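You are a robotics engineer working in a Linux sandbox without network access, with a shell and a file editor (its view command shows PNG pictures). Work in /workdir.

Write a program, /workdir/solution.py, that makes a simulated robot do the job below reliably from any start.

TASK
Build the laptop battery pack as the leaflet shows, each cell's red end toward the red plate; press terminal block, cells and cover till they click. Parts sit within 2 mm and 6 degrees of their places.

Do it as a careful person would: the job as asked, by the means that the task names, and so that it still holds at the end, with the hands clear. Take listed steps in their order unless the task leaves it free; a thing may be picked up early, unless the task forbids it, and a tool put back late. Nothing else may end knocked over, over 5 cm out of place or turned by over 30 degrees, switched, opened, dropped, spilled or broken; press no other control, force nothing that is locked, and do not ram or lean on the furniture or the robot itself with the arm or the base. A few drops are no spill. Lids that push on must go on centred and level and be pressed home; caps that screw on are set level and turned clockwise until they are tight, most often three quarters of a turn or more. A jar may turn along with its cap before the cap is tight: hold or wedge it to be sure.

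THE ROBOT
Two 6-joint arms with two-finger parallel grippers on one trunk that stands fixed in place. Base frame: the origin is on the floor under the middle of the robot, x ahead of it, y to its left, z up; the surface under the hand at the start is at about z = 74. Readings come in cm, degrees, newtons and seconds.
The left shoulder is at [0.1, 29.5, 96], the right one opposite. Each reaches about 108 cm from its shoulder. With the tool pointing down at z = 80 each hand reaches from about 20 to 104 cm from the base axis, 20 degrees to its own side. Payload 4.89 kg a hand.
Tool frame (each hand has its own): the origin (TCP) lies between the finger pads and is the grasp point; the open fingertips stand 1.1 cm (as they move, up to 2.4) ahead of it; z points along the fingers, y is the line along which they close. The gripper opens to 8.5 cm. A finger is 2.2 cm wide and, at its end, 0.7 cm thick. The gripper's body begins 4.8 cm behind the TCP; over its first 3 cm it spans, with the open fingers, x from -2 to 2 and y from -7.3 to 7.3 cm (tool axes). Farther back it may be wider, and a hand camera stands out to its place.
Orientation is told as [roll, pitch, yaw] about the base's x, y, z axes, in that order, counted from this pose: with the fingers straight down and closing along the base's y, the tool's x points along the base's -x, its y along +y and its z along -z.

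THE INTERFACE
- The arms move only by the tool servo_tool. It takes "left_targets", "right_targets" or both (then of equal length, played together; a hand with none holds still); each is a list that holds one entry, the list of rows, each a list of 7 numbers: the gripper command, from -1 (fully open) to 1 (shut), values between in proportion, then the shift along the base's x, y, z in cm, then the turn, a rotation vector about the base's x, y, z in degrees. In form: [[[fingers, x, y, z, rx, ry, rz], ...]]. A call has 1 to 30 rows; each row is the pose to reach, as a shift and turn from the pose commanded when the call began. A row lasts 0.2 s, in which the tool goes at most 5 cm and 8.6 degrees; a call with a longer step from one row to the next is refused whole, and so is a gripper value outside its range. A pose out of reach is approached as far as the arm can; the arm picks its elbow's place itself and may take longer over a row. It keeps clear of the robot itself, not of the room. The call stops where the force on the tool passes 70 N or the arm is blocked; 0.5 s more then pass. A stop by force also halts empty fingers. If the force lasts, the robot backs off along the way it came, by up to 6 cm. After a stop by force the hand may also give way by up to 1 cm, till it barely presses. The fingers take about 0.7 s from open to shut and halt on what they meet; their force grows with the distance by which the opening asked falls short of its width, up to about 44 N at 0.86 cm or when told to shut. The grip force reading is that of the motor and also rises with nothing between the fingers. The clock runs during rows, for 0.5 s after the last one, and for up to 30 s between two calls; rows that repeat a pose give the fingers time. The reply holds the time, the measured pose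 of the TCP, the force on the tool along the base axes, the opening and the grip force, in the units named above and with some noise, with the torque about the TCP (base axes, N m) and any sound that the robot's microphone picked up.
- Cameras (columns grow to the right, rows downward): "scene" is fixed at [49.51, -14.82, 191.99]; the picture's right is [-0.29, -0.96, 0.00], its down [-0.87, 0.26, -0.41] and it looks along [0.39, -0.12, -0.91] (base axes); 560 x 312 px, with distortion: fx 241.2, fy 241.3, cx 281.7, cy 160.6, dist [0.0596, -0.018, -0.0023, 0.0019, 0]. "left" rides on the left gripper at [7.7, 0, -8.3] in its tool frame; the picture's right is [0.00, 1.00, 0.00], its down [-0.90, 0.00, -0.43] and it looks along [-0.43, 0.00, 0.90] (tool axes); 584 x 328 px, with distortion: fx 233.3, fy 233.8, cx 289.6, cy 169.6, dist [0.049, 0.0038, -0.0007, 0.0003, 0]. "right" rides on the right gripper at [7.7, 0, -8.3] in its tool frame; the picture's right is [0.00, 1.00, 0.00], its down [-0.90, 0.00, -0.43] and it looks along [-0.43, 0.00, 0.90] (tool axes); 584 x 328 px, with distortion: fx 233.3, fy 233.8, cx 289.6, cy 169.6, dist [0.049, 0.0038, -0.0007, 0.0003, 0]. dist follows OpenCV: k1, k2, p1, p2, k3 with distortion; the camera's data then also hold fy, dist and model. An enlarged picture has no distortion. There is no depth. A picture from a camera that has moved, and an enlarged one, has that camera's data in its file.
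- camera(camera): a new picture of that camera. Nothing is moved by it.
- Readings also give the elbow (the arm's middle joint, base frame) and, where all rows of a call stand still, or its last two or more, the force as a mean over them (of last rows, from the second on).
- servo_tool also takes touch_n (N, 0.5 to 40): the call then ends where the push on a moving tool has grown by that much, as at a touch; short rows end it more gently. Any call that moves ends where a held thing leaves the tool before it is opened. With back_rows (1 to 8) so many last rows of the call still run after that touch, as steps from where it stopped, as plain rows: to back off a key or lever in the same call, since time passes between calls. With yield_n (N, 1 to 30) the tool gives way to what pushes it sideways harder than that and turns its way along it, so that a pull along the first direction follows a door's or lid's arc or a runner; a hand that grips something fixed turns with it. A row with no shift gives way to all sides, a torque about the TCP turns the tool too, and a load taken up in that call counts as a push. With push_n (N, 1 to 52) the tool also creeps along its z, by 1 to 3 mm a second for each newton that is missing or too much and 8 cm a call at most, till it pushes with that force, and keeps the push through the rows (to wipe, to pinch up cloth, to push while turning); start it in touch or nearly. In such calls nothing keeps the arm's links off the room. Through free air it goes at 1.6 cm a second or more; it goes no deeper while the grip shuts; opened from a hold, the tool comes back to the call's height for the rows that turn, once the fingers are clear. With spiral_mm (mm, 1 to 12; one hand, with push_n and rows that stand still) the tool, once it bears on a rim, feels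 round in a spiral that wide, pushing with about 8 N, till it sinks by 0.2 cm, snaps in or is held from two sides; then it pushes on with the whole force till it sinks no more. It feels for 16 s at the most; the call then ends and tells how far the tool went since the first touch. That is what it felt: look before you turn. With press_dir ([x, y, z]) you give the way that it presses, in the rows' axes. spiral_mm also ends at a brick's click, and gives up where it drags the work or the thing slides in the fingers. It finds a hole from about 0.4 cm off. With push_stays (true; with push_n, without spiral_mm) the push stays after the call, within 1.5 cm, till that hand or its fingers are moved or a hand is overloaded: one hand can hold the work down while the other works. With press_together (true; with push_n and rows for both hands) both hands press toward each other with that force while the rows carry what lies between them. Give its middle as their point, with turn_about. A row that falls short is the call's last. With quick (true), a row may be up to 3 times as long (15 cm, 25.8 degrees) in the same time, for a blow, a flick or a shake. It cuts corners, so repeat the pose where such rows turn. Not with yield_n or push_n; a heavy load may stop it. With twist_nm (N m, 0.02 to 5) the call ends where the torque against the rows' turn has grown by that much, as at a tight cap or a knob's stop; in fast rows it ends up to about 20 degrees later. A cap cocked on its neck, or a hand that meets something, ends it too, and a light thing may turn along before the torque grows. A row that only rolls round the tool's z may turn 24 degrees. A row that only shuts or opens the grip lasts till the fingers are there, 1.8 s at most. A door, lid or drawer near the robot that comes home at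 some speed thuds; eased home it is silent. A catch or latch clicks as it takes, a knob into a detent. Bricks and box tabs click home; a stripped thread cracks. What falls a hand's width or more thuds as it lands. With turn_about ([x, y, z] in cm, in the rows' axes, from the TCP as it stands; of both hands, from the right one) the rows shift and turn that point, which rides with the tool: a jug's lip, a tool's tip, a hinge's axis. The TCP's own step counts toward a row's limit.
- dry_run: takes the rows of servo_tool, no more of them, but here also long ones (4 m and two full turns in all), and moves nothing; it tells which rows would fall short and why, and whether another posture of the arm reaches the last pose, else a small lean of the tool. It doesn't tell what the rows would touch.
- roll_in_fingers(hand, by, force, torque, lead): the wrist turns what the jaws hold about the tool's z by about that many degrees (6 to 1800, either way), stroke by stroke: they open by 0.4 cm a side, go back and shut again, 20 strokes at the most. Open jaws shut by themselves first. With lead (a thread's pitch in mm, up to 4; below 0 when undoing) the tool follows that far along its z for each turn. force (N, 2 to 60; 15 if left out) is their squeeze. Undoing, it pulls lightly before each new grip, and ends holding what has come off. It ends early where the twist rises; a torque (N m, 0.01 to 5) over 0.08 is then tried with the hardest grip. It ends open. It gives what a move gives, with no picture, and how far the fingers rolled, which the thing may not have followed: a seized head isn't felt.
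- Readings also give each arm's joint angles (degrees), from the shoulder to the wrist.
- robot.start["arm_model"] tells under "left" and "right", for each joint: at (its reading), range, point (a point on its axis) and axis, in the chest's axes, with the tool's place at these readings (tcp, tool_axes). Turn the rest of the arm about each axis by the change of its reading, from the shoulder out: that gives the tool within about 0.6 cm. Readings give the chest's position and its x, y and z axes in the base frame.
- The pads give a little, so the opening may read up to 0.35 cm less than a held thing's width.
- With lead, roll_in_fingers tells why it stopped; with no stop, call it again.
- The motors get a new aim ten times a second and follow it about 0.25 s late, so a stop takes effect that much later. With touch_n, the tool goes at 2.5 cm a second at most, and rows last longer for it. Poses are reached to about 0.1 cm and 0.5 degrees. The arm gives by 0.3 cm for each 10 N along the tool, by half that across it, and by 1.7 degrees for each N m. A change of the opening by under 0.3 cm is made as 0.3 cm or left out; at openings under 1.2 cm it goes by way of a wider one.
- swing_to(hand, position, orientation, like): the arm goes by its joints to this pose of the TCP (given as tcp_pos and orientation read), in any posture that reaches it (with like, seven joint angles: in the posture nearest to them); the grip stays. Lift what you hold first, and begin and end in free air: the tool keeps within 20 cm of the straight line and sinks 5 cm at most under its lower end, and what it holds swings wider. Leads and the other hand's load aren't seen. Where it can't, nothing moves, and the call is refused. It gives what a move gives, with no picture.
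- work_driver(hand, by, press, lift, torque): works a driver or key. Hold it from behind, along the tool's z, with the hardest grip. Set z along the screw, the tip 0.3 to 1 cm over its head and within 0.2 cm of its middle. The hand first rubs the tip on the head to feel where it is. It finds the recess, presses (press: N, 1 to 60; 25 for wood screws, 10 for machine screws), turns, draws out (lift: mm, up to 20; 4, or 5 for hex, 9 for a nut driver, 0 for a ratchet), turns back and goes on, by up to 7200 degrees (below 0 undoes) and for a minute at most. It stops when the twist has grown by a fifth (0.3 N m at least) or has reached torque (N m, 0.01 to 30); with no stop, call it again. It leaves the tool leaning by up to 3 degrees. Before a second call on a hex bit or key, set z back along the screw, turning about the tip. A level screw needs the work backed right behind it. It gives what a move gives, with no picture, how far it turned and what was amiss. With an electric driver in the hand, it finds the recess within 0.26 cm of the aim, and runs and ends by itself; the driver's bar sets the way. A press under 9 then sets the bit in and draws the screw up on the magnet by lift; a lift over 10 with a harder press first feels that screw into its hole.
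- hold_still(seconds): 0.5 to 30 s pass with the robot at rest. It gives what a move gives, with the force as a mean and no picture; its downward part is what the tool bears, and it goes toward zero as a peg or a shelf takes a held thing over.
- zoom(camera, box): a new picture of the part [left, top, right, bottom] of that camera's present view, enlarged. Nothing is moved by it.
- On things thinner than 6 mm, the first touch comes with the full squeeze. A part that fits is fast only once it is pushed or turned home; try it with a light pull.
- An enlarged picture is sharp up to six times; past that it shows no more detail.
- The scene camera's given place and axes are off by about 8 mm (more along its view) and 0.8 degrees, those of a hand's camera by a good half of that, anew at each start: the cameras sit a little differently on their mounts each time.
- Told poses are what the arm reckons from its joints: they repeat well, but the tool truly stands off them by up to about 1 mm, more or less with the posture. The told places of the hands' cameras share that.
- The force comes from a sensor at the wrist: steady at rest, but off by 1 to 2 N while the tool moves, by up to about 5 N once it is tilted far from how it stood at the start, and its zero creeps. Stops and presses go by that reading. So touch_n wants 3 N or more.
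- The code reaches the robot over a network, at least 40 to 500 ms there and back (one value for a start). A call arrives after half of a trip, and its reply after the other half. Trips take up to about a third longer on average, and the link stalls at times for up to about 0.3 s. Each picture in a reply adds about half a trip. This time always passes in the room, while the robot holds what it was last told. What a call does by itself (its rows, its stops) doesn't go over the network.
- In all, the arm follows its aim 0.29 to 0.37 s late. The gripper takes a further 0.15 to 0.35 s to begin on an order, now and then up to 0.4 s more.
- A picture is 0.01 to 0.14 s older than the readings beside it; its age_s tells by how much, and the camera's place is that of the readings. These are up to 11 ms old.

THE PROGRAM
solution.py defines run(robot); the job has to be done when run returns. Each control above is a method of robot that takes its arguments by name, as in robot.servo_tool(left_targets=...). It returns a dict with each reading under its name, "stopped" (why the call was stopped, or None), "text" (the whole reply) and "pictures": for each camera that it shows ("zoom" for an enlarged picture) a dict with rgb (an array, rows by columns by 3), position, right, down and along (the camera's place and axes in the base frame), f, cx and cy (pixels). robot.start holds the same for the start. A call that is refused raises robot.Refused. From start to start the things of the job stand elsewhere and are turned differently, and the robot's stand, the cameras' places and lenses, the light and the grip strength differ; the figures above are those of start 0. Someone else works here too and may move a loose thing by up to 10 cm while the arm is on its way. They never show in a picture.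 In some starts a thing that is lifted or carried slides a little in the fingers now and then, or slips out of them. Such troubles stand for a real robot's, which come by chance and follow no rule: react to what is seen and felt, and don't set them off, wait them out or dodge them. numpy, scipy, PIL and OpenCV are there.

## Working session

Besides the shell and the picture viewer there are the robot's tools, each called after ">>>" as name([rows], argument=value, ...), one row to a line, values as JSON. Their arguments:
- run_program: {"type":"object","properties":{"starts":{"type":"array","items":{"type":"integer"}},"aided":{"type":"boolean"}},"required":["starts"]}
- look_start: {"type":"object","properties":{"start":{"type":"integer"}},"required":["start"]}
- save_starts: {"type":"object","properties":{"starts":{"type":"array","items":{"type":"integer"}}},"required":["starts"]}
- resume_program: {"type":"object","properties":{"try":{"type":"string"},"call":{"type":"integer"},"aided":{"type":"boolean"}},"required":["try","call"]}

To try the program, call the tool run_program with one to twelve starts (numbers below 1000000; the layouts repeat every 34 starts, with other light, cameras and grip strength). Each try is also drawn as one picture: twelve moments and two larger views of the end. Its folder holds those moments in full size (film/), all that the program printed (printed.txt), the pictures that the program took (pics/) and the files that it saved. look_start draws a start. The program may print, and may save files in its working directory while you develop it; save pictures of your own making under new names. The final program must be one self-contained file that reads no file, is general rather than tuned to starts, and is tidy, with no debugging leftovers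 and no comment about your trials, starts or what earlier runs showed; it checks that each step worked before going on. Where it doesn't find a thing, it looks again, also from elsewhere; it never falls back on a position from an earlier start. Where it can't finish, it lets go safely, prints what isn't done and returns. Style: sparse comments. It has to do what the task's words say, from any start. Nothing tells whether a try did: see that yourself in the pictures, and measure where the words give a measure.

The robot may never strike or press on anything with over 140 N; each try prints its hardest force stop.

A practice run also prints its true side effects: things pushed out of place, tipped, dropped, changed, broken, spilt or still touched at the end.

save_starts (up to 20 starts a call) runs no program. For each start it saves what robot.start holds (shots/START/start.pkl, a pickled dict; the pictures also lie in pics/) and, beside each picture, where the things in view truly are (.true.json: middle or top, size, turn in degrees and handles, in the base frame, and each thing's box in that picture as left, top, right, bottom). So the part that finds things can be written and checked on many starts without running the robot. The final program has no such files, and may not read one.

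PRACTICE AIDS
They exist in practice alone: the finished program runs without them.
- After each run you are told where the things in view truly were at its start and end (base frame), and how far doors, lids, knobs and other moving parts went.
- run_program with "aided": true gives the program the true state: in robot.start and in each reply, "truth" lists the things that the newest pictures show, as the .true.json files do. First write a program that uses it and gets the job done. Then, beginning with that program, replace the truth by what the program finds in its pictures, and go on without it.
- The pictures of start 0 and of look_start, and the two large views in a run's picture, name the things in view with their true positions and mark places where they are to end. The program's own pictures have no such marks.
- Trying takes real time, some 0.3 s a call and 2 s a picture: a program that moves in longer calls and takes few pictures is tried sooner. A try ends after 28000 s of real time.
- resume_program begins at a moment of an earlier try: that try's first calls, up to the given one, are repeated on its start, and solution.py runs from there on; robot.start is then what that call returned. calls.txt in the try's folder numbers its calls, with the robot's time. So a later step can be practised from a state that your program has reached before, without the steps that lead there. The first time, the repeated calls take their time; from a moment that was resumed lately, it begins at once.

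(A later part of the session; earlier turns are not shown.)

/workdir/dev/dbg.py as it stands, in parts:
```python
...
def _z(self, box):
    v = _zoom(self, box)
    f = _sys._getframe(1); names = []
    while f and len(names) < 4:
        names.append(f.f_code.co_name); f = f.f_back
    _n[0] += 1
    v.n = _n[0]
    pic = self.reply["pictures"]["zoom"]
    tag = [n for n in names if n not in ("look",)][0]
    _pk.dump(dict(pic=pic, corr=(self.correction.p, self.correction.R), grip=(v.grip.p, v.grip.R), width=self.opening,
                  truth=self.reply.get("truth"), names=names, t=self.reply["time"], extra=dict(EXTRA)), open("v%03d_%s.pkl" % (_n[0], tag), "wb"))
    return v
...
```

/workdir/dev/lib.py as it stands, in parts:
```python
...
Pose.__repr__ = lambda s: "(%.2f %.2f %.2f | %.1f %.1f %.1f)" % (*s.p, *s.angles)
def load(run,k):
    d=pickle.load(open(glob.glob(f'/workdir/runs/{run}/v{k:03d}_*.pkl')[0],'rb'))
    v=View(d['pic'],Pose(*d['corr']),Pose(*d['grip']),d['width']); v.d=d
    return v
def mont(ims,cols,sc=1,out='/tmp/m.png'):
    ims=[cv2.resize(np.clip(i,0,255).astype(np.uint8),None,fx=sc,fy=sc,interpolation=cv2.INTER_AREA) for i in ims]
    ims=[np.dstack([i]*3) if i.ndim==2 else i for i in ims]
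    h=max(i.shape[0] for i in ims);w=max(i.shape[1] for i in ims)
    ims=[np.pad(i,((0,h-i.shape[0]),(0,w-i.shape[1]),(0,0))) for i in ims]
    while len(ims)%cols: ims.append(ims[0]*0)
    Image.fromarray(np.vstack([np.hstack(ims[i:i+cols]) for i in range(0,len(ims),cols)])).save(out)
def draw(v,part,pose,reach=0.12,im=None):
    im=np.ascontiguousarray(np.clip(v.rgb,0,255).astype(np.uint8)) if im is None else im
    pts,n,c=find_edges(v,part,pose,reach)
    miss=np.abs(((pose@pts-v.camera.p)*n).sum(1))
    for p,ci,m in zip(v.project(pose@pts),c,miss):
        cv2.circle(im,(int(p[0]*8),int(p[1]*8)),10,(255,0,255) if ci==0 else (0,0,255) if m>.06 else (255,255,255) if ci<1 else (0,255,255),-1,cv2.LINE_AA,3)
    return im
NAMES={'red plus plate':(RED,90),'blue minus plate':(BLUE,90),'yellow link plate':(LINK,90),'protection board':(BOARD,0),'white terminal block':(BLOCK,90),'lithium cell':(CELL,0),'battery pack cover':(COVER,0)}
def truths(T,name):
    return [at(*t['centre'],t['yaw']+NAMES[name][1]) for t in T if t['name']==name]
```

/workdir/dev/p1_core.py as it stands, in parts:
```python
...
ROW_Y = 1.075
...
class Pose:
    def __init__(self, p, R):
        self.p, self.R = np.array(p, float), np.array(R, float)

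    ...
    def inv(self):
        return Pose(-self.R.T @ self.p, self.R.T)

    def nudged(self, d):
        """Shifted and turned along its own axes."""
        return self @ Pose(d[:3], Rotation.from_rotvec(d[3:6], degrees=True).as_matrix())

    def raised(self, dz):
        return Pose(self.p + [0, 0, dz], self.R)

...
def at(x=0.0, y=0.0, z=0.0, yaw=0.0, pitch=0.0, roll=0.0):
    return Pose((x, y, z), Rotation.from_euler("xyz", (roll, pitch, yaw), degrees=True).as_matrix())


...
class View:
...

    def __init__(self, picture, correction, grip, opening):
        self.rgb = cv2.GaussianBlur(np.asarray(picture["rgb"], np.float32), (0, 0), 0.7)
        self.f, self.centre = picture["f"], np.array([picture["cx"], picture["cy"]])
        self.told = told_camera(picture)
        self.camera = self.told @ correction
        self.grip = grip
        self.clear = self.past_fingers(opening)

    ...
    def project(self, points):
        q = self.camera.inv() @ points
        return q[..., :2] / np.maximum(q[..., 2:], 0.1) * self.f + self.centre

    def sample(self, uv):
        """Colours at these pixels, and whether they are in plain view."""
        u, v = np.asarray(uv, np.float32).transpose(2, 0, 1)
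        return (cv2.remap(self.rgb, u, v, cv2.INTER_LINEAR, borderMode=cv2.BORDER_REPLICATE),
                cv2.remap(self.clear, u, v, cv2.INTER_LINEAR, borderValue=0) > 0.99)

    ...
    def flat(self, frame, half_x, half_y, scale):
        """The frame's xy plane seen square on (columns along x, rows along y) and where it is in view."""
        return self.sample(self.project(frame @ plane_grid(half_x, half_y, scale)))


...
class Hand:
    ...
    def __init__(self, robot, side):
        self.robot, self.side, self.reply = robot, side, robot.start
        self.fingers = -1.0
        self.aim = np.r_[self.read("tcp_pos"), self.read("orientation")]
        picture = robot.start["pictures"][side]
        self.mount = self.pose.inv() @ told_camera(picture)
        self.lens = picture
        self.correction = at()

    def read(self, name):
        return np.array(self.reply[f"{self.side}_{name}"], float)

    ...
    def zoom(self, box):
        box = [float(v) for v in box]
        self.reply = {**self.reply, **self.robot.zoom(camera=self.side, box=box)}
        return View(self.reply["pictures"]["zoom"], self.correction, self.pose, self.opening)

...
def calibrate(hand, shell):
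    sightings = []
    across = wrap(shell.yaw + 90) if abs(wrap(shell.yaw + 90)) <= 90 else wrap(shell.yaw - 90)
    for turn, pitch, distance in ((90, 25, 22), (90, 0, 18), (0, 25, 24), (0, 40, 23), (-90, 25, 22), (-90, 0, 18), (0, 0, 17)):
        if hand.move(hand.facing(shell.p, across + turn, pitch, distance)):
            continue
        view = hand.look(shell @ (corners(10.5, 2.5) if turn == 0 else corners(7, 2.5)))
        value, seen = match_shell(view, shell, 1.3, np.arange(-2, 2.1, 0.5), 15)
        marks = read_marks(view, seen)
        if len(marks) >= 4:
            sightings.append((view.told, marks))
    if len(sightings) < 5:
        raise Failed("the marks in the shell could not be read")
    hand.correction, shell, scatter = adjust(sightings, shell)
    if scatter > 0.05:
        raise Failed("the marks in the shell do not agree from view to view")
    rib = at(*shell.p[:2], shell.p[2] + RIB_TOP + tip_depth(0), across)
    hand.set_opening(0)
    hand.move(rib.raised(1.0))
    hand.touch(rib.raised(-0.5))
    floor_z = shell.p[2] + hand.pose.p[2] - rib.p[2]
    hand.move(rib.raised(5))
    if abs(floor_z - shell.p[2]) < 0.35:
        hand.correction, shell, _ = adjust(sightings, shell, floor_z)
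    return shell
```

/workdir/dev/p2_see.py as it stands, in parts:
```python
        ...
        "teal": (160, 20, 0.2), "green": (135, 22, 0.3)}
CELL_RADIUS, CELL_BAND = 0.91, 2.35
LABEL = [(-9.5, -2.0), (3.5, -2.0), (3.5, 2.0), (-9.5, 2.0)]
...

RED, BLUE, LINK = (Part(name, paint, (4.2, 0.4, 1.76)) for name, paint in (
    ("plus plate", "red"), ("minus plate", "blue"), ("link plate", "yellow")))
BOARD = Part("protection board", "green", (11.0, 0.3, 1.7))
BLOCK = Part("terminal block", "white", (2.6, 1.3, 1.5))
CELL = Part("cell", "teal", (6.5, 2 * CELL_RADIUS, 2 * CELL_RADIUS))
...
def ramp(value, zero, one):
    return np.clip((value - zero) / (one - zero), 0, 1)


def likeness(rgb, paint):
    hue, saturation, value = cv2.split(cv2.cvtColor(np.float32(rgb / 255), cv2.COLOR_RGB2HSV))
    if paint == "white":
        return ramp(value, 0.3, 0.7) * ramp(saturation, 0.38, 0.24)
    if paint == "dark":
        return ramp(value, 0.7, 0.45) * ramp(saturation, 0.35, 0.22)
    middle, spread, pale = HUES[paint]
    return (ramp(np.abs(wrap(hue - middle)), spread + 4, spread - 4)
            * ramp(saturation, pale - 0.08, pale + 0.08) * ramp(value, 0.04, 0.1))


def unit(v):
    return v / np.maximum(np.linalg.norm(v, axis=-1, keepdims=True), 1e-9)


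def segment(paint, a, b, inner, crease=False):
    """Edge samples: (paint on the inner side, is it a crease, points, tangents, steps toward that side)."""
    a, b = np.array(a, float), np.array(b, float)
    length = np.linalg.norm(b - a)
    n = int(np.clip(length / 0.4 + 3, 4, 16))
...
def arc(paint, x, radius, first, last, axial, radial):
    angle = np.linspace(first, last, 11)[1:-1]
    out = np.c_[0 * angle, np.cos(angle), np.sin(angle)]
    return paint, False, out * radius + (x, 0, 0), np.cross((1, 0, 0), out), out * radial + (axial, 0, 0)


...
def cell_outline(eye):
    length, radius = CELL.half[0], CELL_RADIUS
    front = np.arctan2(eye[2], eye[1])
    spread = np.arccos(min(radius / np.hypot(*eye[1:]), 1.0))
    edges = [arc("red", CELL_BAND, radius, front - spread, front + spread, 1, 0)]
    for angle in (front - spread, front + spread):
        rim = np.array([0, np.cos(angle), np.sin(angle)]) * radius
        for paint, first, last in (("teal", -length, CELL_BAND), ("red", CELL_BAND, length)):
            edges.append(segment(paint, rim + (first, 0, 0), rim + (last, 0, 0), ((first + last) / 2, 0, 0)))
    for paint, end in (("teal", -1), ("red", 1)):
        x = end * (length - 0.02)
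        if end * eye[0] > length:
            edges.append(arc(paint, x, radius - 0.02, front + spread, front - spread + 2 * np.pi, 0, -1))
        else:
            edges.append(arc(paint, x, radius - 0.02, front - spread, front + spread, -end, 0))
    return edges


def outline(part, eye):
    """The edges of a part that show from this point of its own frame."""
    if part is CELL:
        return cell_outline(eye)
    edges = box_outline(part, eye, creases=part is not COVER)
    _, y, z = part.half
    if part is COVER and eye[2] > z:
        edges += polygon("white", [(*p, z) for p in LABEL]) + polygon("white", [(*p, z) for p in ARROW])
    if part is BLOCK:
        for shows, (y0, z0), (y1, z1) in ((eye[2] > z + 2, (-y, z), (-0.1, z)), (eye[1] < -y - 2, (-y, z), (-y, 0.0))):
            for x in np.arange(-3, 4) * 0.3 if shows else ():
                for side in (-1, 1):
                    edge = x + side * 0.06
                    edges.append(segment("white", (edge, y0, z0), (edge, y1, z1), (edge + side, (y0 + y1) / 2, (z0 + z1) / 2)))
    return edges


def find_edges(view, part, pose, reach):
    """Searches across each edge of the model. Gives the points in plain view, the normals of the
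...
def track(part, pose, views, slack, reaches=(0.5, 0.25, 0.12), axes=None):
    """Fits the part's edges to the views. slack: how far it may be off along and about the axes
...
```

```bash
cd /workdir && python3 - <<'E'
s=open('dev/p2_see.py').read()
a=s.index('HUES =');b=s.index('CELL_RADIUS, CELL_BAND')
s=s[:a]+s[b:]
s=s.replace("0.91, 2.35","0.91, 2.25")
a=s.index('def likeness');b=s.index('def unit')
s=s[:a]+'''def likeness(rgb, paint):
    """0 to 1: how well the colours go with a paint, whatever the shade."""
    r, g, b = np.moveaxis(rgb + 6, -1, 0)
    cool, warm = (g - r) / (g + r), (g - b) / (g + b)
    if paint == "red":
        return ramp(cool, -0.19, -0.32)
    if paint == "yellow":
        return ramp(warm, 0.22, 0.34) * ramp(cool, 0.04, 0.0) * ramp(cool, -0.25, -0.18)
    if paint == "blue":
        return ramp(warm, -0.06, -0.14)
    if paint == "teal":
        return ramp(cool, 0.03, 0.16) * ramp(warm, -0.08, -0.02)
    if paint == "green":
        return ramp(cool, 0.02, 0.08) * ramp(warm, 0.0, 0.05)
    grey = ramp(np.abs(r - b) / (r + b), 0.19, 0.1) * ramp(np.abs(cool), 0.1, 0.06)
    return grey * (ramp(g, 70, 170) if paint == "white" else ramp(g, 180, 120))


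'''+s[b:]
open('dev/p2_see.py','w').write(s)
s=open('dev/p1_core.py').read()
s=s.replace('''    def __init__(self, picture, correction, grip, opening):
        self.rgb = cv2.GaussianBlur(np.asarray(picture["rgb"], np.float32), (0, 0), 0.7)''','''    def __init__(self, picture, correction, cast, grip, opening):
        self.rgb = cv2.GaussianBlur(np.float32(picture["rgb"] / cast), (0, 0), 0.7)''')
s=s.replace("self.correction, self.pose, self.opening)","self.correction, self.cast, self.pose, self.opening)")
s=s.replace('''        self.correction = at()
''','''        self.correction, self.cast = at(), np.ones(3)
''')
s=s.replace('''    sightings = []
    across''','''    sightings, greys = [], []
    across''').replace('''            sightings.append((view.told, marks))
''','''            sightings.append((view.told, marks))
            rgb, shown = view.sample(view.project(seen @ np.array([[(x, y, 0) for x in (-7, 0, 7)] for y in (-ROW_Y, ROW_Y)])))
            greys += list(rgb[shown] / rgb[shown][:, 1:2])
''').replace('''    rib = at(''','''    hand.cast = np.median(greys, axis=0) / (1.01, 1.0, 1.02)
    rib = at(''')
open('dev/p1_core.py','w').write(s)
s=open('dev/lib.py').read().replace("Pose(*d['corr']),Pose","Pose(*d['corr']),d.get('cast',CAST.get(run,np.ones(3))),Pose")
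s=s.replace("def load(","CAST={k:np.array(v)/(1.01,1,1.02) for k,v in {'008_start12':(1.06,1,.96),'008_start0':(.98,1,1.02),'008_start3':(1.05,1,.92),'008_start16':(1.09,1,.95),'006_start5':(1.04,1,.94)}.items()}\ndef load(")
open('dev/lib.py','w').write(s)
s=open('dev/dbg.py').read().replace("width=self.opening,","width=self.opening, cast=self.cast,")
open('dev/dbg.py','w').write(s)
E
python3 - <<'E'
exec(open('/workdir/dev/lib.py').read())
ims=[]
for R,k in (('008_start12',25),('008_start0',25),('008_start3',25),('008_start16',25),('006_start5',15),('006_start5',33),('006_start5',51),('006_start5',57),('006_start5',63),('006_start5',50),('006_start5',56)):
    v=load(R,k)
    T=[t for t in v.d['truth'] if 'protection' in t['name']]
    if not T: continue
    P=at(*T[0]['centre'],T[0]['yaw']); eye=P.inv()@v.camera.p; print(R,k,eye)
    if abs(eye[1])<4: continue
    rgb,seen=v.flat(P@at(0,np.sign(eye[1])*.08,.1,roll=90),6,1.2,100); ims.append(rgb[::-1]*1.3)
v=load('006_start5',37);ims.append(cv2.resize(v.rgb[::-1,::-1][:,230:354].transpose(1,0,2),None,fx=3.6,fy=3.6))
mont(ims,1)
E
```

```text
008_start12 25 [-0.14 -7.79 17.5 ]
008_start0 25 [-9.32  9.73 16.4 ]
008_start3 25 [ -7.58 -10.94  18.27]
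008_start16 25 [-9.36 10.44 16.87]
006_start5 15 [  9.16 -29.98  16.03]
006_start5 33 [  5.59 -16.45  16.  ]
006_start5 51 [ 0.8  -1.37 17.23]
006_start5 57 [ 7.78 -1.49 16.65]
006_start5 63 [14.75 -1.38 16.25]
006_start5 50 [ 0.79 -1.38 12.96]
006_start5 56 [ 7.78 -1.42 13.1 ]
```

View /tmp/m.png

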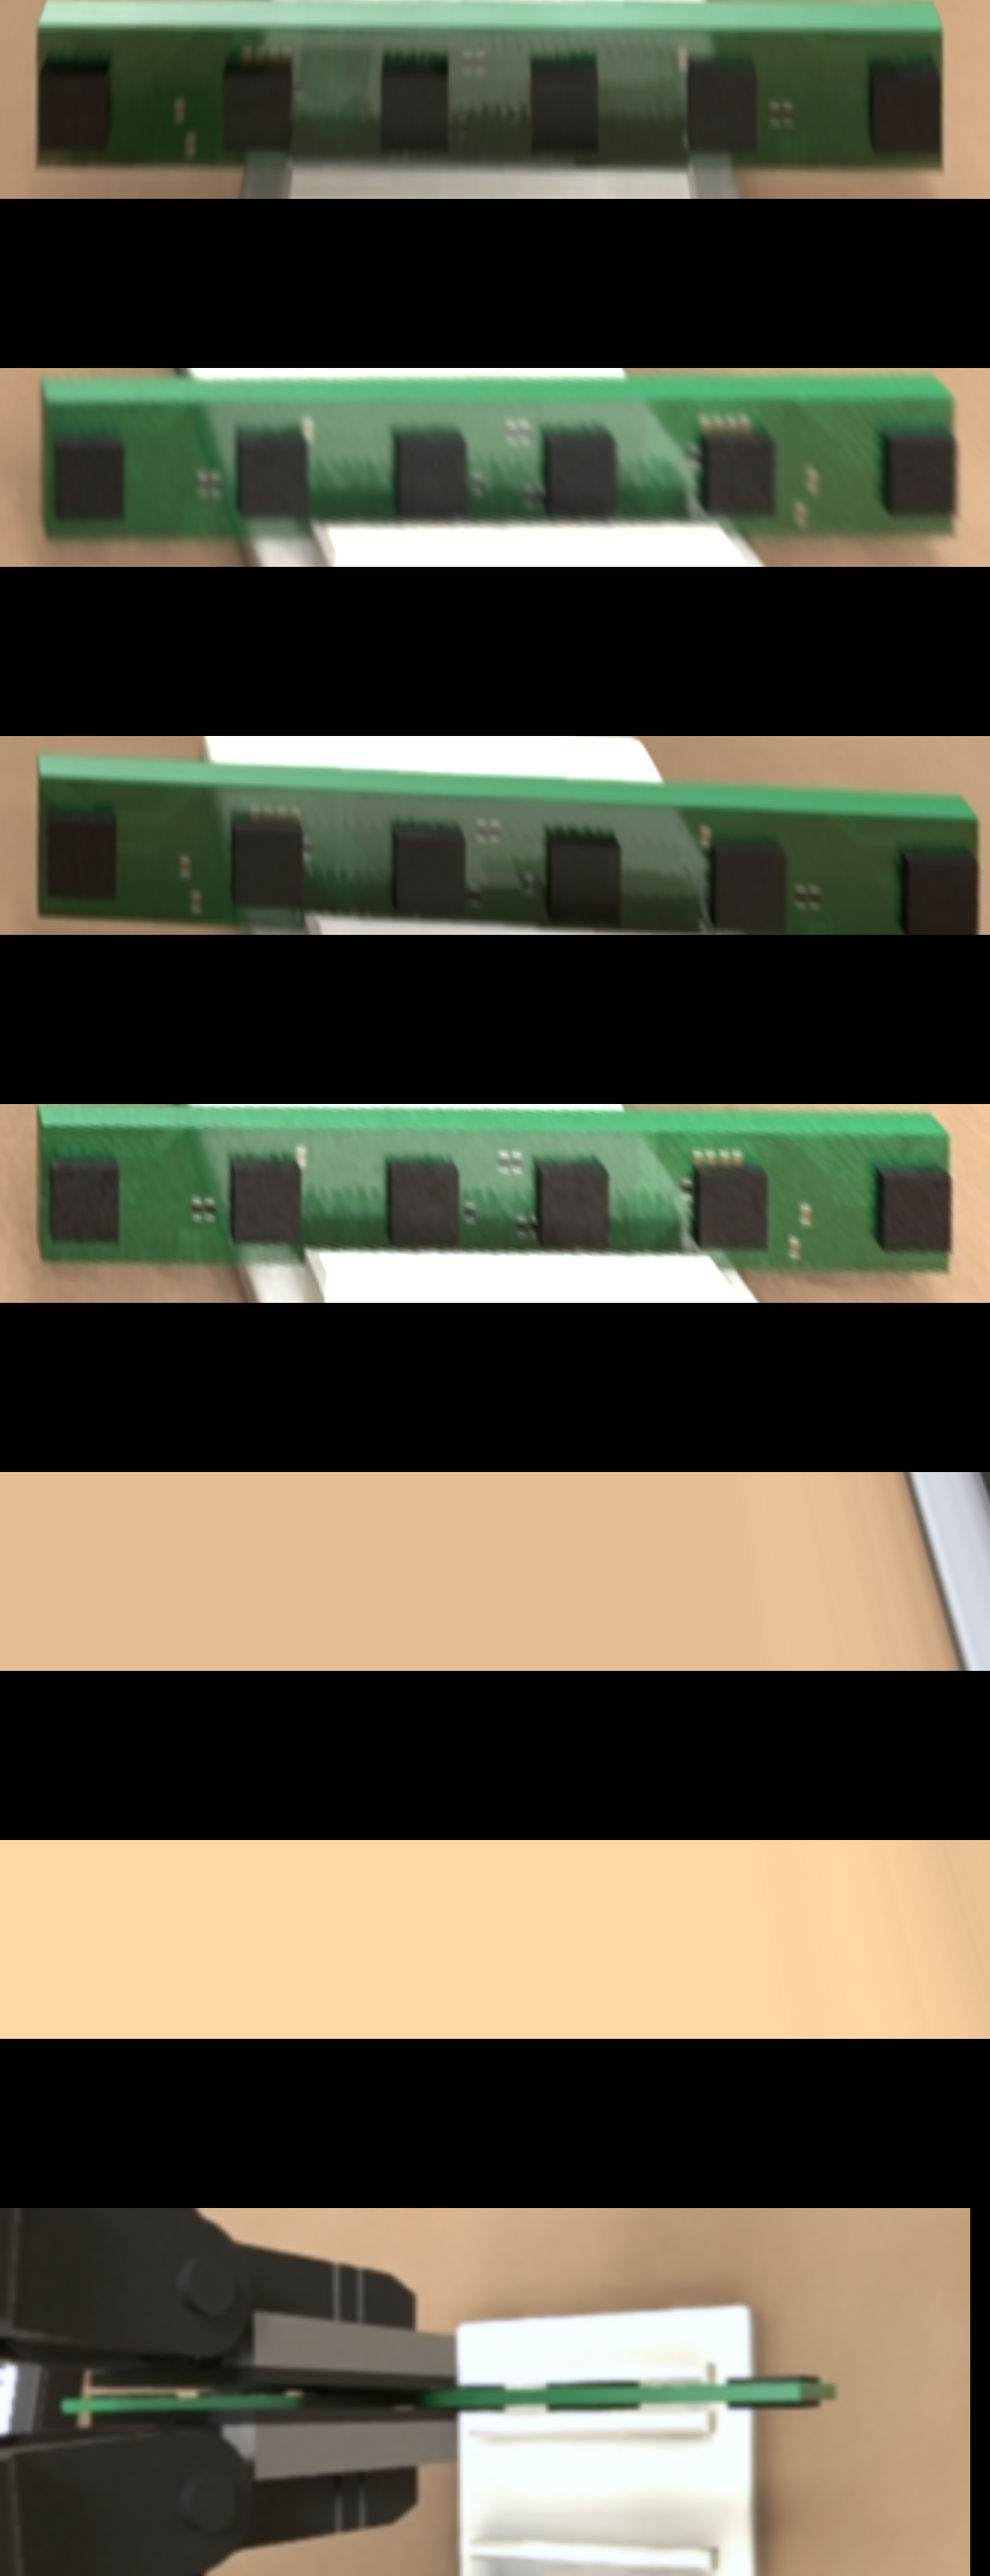

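```bash
cd /workdir && python3 - <<'E'
s=open('dev/p2_see.py').read()
s=s.replace('(11.0, 0.3, 1.7)','(11.0, 0.16, 1.7)')
s=s.replace('''            edges.append(arc(paint, x, radius - 0.02, front + spread, front - spread + 2 * np.pi, 0, -1))
''','''            edges.append(arc(paint, x, radius - 0.02, front + spread, front - spread + 2 * np.pi, 0, -1))
            edges.append(arc(paint, end * length, 0.7, front - spread, front + spread, 0, 1))
''')
open('dev/p2_see.py','w').write(s)
E
python3 - <<'E'
exec(open('/workdir/dev/lib.py').read())
from collections import defaultdict
res=defaultdict(list);ims=[]
for R in ('008_start12','008_start0','008_start3','008_start16'):
  for k in range(14,41,3):
    vs=[load(R,k+i) for i in range(3)];name=vs[0].d['extra']['name'];part=NAMES[name][0]
    P=Pose(*vs[0].d['extra']['obj'])
    Q,s=track(part,P,vs,(2,2,.5,5,10,20),(.5,.25,.12,.12))
    print(R[4:],k,name[:9],(P.inv()@Q),round(s,2))
    if part is CELL and R=='008_start12' and k in(29,32):
        ims+=[cv2.resize(draw(v,part,Q)[::-1,::-1][10:317,142:442],None,fx=1.6,fy=1.6) for v in vs[:2]]
mont(ims,4,.8)
E
```

```text
start12 14 blue minu (-0.00 -0.01 0.03 | 1.3 -0.5 -0.2) 0.82
start12 17 yellow li (-0.06 -0.01 -0.00 | 1.0 -1.1 -0.1) 0.82
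start12 20 red plus  (-0.02 -0.03 0.01 | 0.1 -0.1 0.1) 0.8
start12 23 protectio (-0.05 0.00 0.14 | 0.0 0.3 0.0) 0.66
start12 26 white ter (0.07 0.04 0.15 | -0.7 -0.2 -0.4) 0.77
start12 29 lithium c (-0.09 -0.02 0.06 | 2.8 0.6 -0.6) 0.9
start12 32 lithium c (-0.05 0.08 0.12 | 0.1 1.3 0.0) 0.86
start12 35 lithium c (-0.11 -0.08 0.12 | -0.0 0.6 0.1) 0.88
start12 38 battery p (0.03 -0.05 0.11 | 0.1 0.3 -0.2) 0.91
start0 14 blue minu (0.11 0.06 0.09 | -0.5 0.1 -0.1) 0.74
start0 17 yellow li (0.10 0.06 0.08 | -0.3 -0.3 -0.1) 0.74
start0 20 red plus  (0.08 0.10 0.10 | 1.8 -0.5 0.6) 0.74
start0 23 protectio (0.01 0.07 0.20 | 0.9 0.2 -0.2) 0.71
start0 26 white ter (0.08 -0.00 0.24 | -2.1 -0.7 -0.2) 0.77
start0 29 lithium c (-0.02 -0.04 0.22 | 5.2 0.1 0.6) 0.83
start0 32 lithium c (0.03 -0.03 0.17 | 7.5 0.8 0.1) 0.87
start0 35 lithium c (0.01 0.03 0.22 | -5.4 0.3 0.3) 0.83
start0 38 battery p (-0.06 0.00 0.28 | 0.2 0.1 -0.4) 0.71
start3 14 blue minu (-0.06 -0.13 0.03 | 2.7 0.8 -0.8) 0.55
start3 17 yellow li (-0.10 -0.05 0.09 | 3.6 -2.2 -0.5) 0.55
start3 20 red plus  (-0.07 -0.11 0.06 | 3.4 -1.7 -0.8) 0.6
start3 23 protectio (-0.03 -0.16 0.05 | 2.9 0.4 -1.3) 0.58
start3 26 white ter (-0.19 -0.02 0.12 | 0.0 0.7 -0.9) 0.54
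start3 29 lithium c (0.04 0.04 0.16 | 2.6 1.9 0.2) 0.74
start3 32 lithium c (-0.13 0.09 0.13 | -0.1 -1.3 0.2) 0.66
start3 35 lithium c (-0.01 -0.06 0.08 | -4.5 0.2 -0.8) 0.76
start3 38 battery p (-0.14 0.11 0.15 | -1.4 -0.2 -0.5) 0.51
start16 14 blue minu (0.06 -0.01 0.05 | -0.2 0.1 0.3) 0.78
start16 17 yellow li (0.07 0.01 0.02 | 0.2 0.2 0.2) 0.78
start16 20 red plus  (0.09 -0.01 -0.00 | -0.2 0.0 0.5) 0.79
start16 23 protectio (0.01 -0.02 0.11 | 0.7 -0.1 0.3) 0.79
start16 26 white ter (-0.03 0.00 0.13 | 1.1 0.4 -0.7) 0.74
start16 29 lithium c (-0.06 -0.04 0.09 | -4.3 0.6 -0.3) 0.84
start16 32 lithium c (-0.05 -0.03 0.12 | -4.6 -1.1 0.8) 0.89
start16 35 lithium c (-0.06 0.02 0.08 | 1.0 0.0 0.1) 0.86
start16 38 battery p (-0.00 0.06 0.09 | -0.2 -0.1 0.2) 0.83
```

View /tmp/m.png

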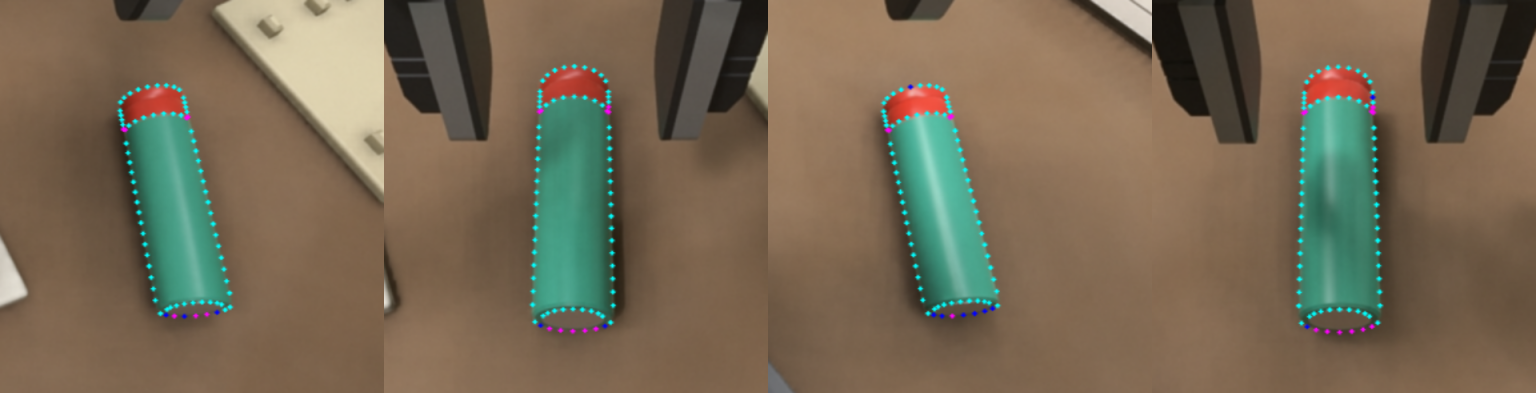

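```bash
cd /workdir && sed -i 's/(4.2, 0.4, 1.76)/(4.2, 0.4, 1.7)/' dev/p2_see.py && python3 - <<'E'
exec(open('/workdir/dev/lib.py').read())
prm=np.array([.91,.91,2.25,3.23,.89,3.23,.89,.7,.7,3.25,3.25])
names='r rband band x- r- x+ r+ cap- cap+ capx- capx+'.split()
def cell_outline(eye):
    r,rb,band,xm,rm,xp,rp,cm,cp,cxm,cxp=prm
    front = np.arctan2(eye[2], eye[1]); spread = np.arccos(min(.9 / np.hypot(*eye[1:]), 1.0))
    edges = [arc("red", band, rb, front - spread, front + spread, 1, 0)]
    for angle in (front - spread, front + spread):
        rim = np.array([0, np.cos(angle), np.sin(angle)])
        for paint, first, last,q in (("teal", -3.1, 2.1,r), ("red", 2.3, 3.15,rb)):
            edges.append(segment(paint, rim*q + (first, 0, 0), rim*q + (last, 0, 0), ((first + last) / 2, 0, 0)))
    for paint, end,x,q,c,cx in (("teal", -1,xm,rm,cm,cxm), ("red", 1,xp,rp,cp,cxp)):
        if end * eye[0] > 3.25: edges.append(arc(paint, end*cx, c, front - spread, front + spread, 0, 1))
        else: edges.append(arc(paint, end*x, q, front - spread, front + spread, -end, 0))
    return edges
sets=[]
for R in ('008_start12','008_start16','008_start0'):
  for k in (29,32,35):
    vs=[load(R,k+i) for i in range(3)]; sets.append([vs,Pose(*vs[0].d['extra']['obj']).raised(.08)])
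for k in (46,52,58,64,70,76):
    vs=[load('006_start5',k+i) for i in range(2)]; P=min(truths(vs[1].d['truth'],'lithium cell'),key=lambda t:np.linalg.norm(t.p-vs[1].grip.p)); sets.append([vs,P.raised(.13)])
for it in range(3):
    data=[]
    for s in sets:
        s[1],q=track(CELL,s[1],s[0],(1,1,.3 if len(s[0])==3 else .01,1,1,20),(.25,.12))
        for v in s[0]:
            eye=s[1].inv()@v.camera.p
            allp=np.concatenate([e[2] for e in cell_outline(eye)])
            pts,n,c=find_edges(v,CELL,s[1],.12); idx=np.array([np.argmin(np.linalg.norm(allp-p,axis=1)) for p in pts])
            data.append((sets.index(s) if 0 else [id(t) for t in sets].index(id(s)),v,eye,idx[c>0],n[c>0]))
    p0=prm.copy()
    def f(x):
        prm[:]=x[:11]; out=[(x[:11]-p0)*.5,[(x[3]-x[5])*20,(x[9]-3.25)*20,(x[10]-3.25)*20]]
        for i,v,eye,idx,n in data:
            d=x[11+6*i:17+6*i]; P=sets[i][1].nudged(d)
            out.append(((P@np.concatenate([e[2] for e in cell_outline(eye)])[idx]-v.camera.p)*n).sum(1))
            out.append([d[3]*.1,d[4]*.1,d[2]*(0 if len(sets[i][0])==3 else 3)])
        return np.concatenate(out)
    r=least_squares(f,np.r_[prm,np.zeros(6*len(sets))],loss='soft_l1',f_scale=.015,max_nfev=12); f(r.x)
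    for i,s in enumerate(sets): s[1]=s[1].nudged(r.x[11+6*i:17+6*i])
    print(dict(zip(names,prm.round(3).tolist())),np.median(np.abs(r.fun)).round(4))
print([round(s[1].p[2],2) for s in sets])
# boxes: fit size
for part,ks in ((RED,(20,)),(BLUE,(14,)),(LINK,(17,)),(BOARD,(23,)),(BLOCK,(26,))):
  for R in ('008_start12','008_start16'):
    vs=[load(R,ks[0]+i) for i in range(3)];P,q=track(part,Pose(*vs[0].d['extra']['obj']),vs,(1,1,.3,3,3,20),(.25,.12))
    D=[(v,*find_edges(v,part,P,.12)) for v in vs]
    def g(x):
        return np.concatenate([((P.nudged(x[3:])@(pts*(1+x[:3]/part.half))-v.camera.p)*n).sum(1)[c>0] for v,pts,n,c in D]+[x[:3]*.05])
    r=least_squares(g,np.zeros(9),loss='cauchy',f_scale=.02);print(part.name,2*(part.half+r.x[:3]),round(P.nudged(r.x[3:]).p[2],2),np.median(np.abs(r.fun)).round(3))
E
```

```text
{'r': 0.91, 'rband': 0.908, 'band': 2.226, 'x-': 3.195, 'r-': 0.905, 'x+': 3.195, 'r+': 0.892, 'cap-': 0.7, 'cap+': 0.752, 'capx-': 3.249, 'capx+': 3.25} 0.0116
{'r': 0.91, 'rband': 0.908, 'band': 2.223, 'x-': 3.194, 'r-': 0.898, 'x+': 3.193, 'r+': 0.887, 'cap-': 0.704, 'cap+': 0.756, 'capx-': 3.247, 'capx+': 3.25} 0.0113
{'r': 0.91, 'rband': 0.908, 'band': 2.222, 'x-': 3.193, 'r-': 0.896, 'x+': 3.192, 'r+': 0.886, 'cap-': 0.703, 'cap+': 0.758, 'capx-': 3.244, 'capx+': 3.249} 0.011
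[np.float64(74.97), np.float64(75.02), np.float64(75.03), np.float64(74.99), np.float64(75.02), np.float64(74.98), np.float64(75.12), np.float64(75.09), np.float64(75.61), np.float64(75.04), np.float64(75.05), np.float64(75.04), np.float64(75.05), np.float64(75.05), np.float64(75.05)]
plus plate [4.18 0.33 1.74] 75.5 0.01
plus plate [4.17 0.34 1.71] 75.44 0.008
minus plate [4.18 0.34 1.72] 75.51 0.01
minus plate [4.17 0.34 1.71] 75.48 0.008
link plate [4.18 0.35 1.67] 75.48 0.011
link plate [4.16 0.35 1.75] 75.45 0.01
protection board [10.98  0.18  1.71] 75.44 0.006
protection board [10.99  0.2   1.64] 75.43 0.014
terminal block [2.6  1.29 3.94] 73.63 0.007
terminal block [2.61 1.35 1.45] 74.84 0.009
```

```bash
cd /workdir && python3 - <<'E'
s=open('dev/p2_see.py').read()
s=s.replace("0.91, 2.25","0.91, 2.22").replace("(4.2, 0.4, 1.7)","(4.18, 0.34, 1.7)").replace("(11.0, 0.16, 1.7)","(11.0, 0.18, 1.7)")
a=s.index('    for paint, end in (("teal", -1)');b=s.index('def outline')
s=s[:a]+'''    for paint, end, cap in (("teal", -1, 0.7), ("red", 1, 0.755)):
        if end * eye[0] > length:
            edges.append(arc(paint, end * length, cap, front - spread, front + spread, 0, 1))
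        else:
            edges.append(arc(paint, end * (length - 0.055), radius - 0.02, front - spread, front + spread, -end, 0))
    return edges


'''+s[b:]
s=s.replace('''(("teal", -length, CELL_BAND), ("red", CELL_BAND, length))''','''(("teal", -length, CELL_BAND - 0.1), ("red", CELL_BAND, length - 0.1))''')
open('dev/p2_see.py','w').write(s)
E
python3 - <<'E'
exec(open('/workdir/dev/lib.py').read())
R='006_start5';ims=[]
for k in (10,16,22,28,34,40,46,52,58,64,70,76,82):
    vs=[load(R,k+i) for i in range(5)];name=vs[0].d['extra']['name'];part=NAMES[name][0]
    P=min(truths(vs[1].d['truth'],name),key=lambda t:np.linalg.norm(t.p-vs[1].grip.p)).raised(.17)
    Q,s=track(part,P,vs[:2],(1,1,.3,1,1,20),(.25,.12,.12))
    held=vs[2].grip.inv()@Q
    out=[]
    for v in vs[2:]:
        H,q=track(part,v.grip@held,[v],(.5,.1,.5,2,8,1),(.25,.12,.12),v.grip.R); H=v.grip.inv()@H
        d=Rotation.from_matrix(H.R@held.R.T).as_rotvec(degrees=True)
        out.append("[%.2f %.2f %.2f p%.1f q%.2f]"%(*(H.p-held.p*(1,0,1)),d[1],q))
    print(k,name[:8],round(s,2),held.p,*out)
    if k in (10,28,34,40,46,64,82,16): ims.append(draw(vs[4],part,vs[4].grip@H)[::-1,::-1][:,130:454])
mont(ims,4,1.1)
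E
```

```text
10 red plus 0.94 [ 0.04  0.03 -2.37] [0.02 0.01 -0.02 p0.0 q0.71] [0.02 0.01 -0.02 p-0.3 q0.96] [0.01 -0.02 0.02 p-0.1 q0.96]
16 blue min 0.95 [-0.01 -0.06 -2.34] [0.03 -0.03 -0.05 p-0.3 q0.87] [0.02 -0.05 -0.06 p-0.4 q0.83] [0.04 -0.03 -0.05 p-0.5 q0.91]
22 yellow l 0.95 [-0.03  0.05 -2.29] [0.09 0.08 -0.10 p0.1 q0.56] [0.08 -0.03 -0.09 p-0.0 q0.84] [-0.00 0.05 0.00 p0.0 q0.00]
28 yellow l 0.9 [ 0.09 -0.04 -2.4 ] [0.02 -0.01 -0.02 p-0.2 q0.72] [0.06 -0.03 -0.06 p-0.2 q0.73] [-0.03 -0.04 -0.00 p-0.3 q0.76]
34 protecti 0.69 [ 0.03  0.05 -2.35] [0.01 -0.01 0.03 p0.4 q0.53] [-0.00 -0.04 0.10 p-0.2 q0.64] [-0.01 -0.02 0.13 p-0.7 q0.69]
40 white te 0.98 [-0.02 -0.06 -2.4 ] [0.10 0.06 -0.05 p0.2 q0.88] [0.08 0.07 -0.07 p0.4 q0.86] [0.09 0.01 -0.04 p0.1 q0.51]
46 lithium  1.0 [-0.05 -0.02 -1.93] [-0.00 -0.03 0.03 p0.1 q0.93] [0.09 -0.04 -0.07 p-0.7 q0.96] [-0.01 -0.01 -0.05 p-0.1 q0.98]
52 lithium  1.0 [-0.01 -0.15 -1.87] [0.04 -0.02 -0.08 p-0.5 q0.88] [0.17 -0.05 -0.20 p-1.4 q0.91] [0.11 -0.03 -0.06 p-2.2 q0.84]
58 lithium  1.0 [-0.06 -0.06 -1.93] [0.05 -0.03 -0.01 p-0.4 q0.96] [0.21 -0.02 -0.22 p-1.8 q0.91] [0.07 -0.04 -0.06 p-1.5 q0.83]
64 lithium  0.94 [-0.05  0.01 -1.81] [0.06 -0.02 -0.04 p-0.5 q0.78] [0.08 -0.01 -0.13 p-1.2 q0.81] [0.03 0.03 0.11 p-0.6 q0.68]
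70 lithium  0.92 [-0.08 -0.03 -1.87] [0.16 -0.03 -0.22 p-2.0 q0.81] [0.18 -0.03 -0.19 p-1.8 q0.84] [0.11 -0.00 -0.07 p-0.9 q0.65]
76 lithium  0.94 [-0.    0.06 -1.89] [0.16 0.02 -0.23 p-1.9 q0.82] [0.10 0.01 -0.12 p-1.2 q0.81] [0.00 0.06 0.00 p-0.0 q0.00]
82 battery  0.93 [-0.12 -0.04 -1.37] [0.07 -0.01 -0.04 p-0.9 q1.00] [0.12 -0.01 -0.03 p-0.9 q0.94] [0.08 0.01 -0.02 p-1.0 q1.00]
```

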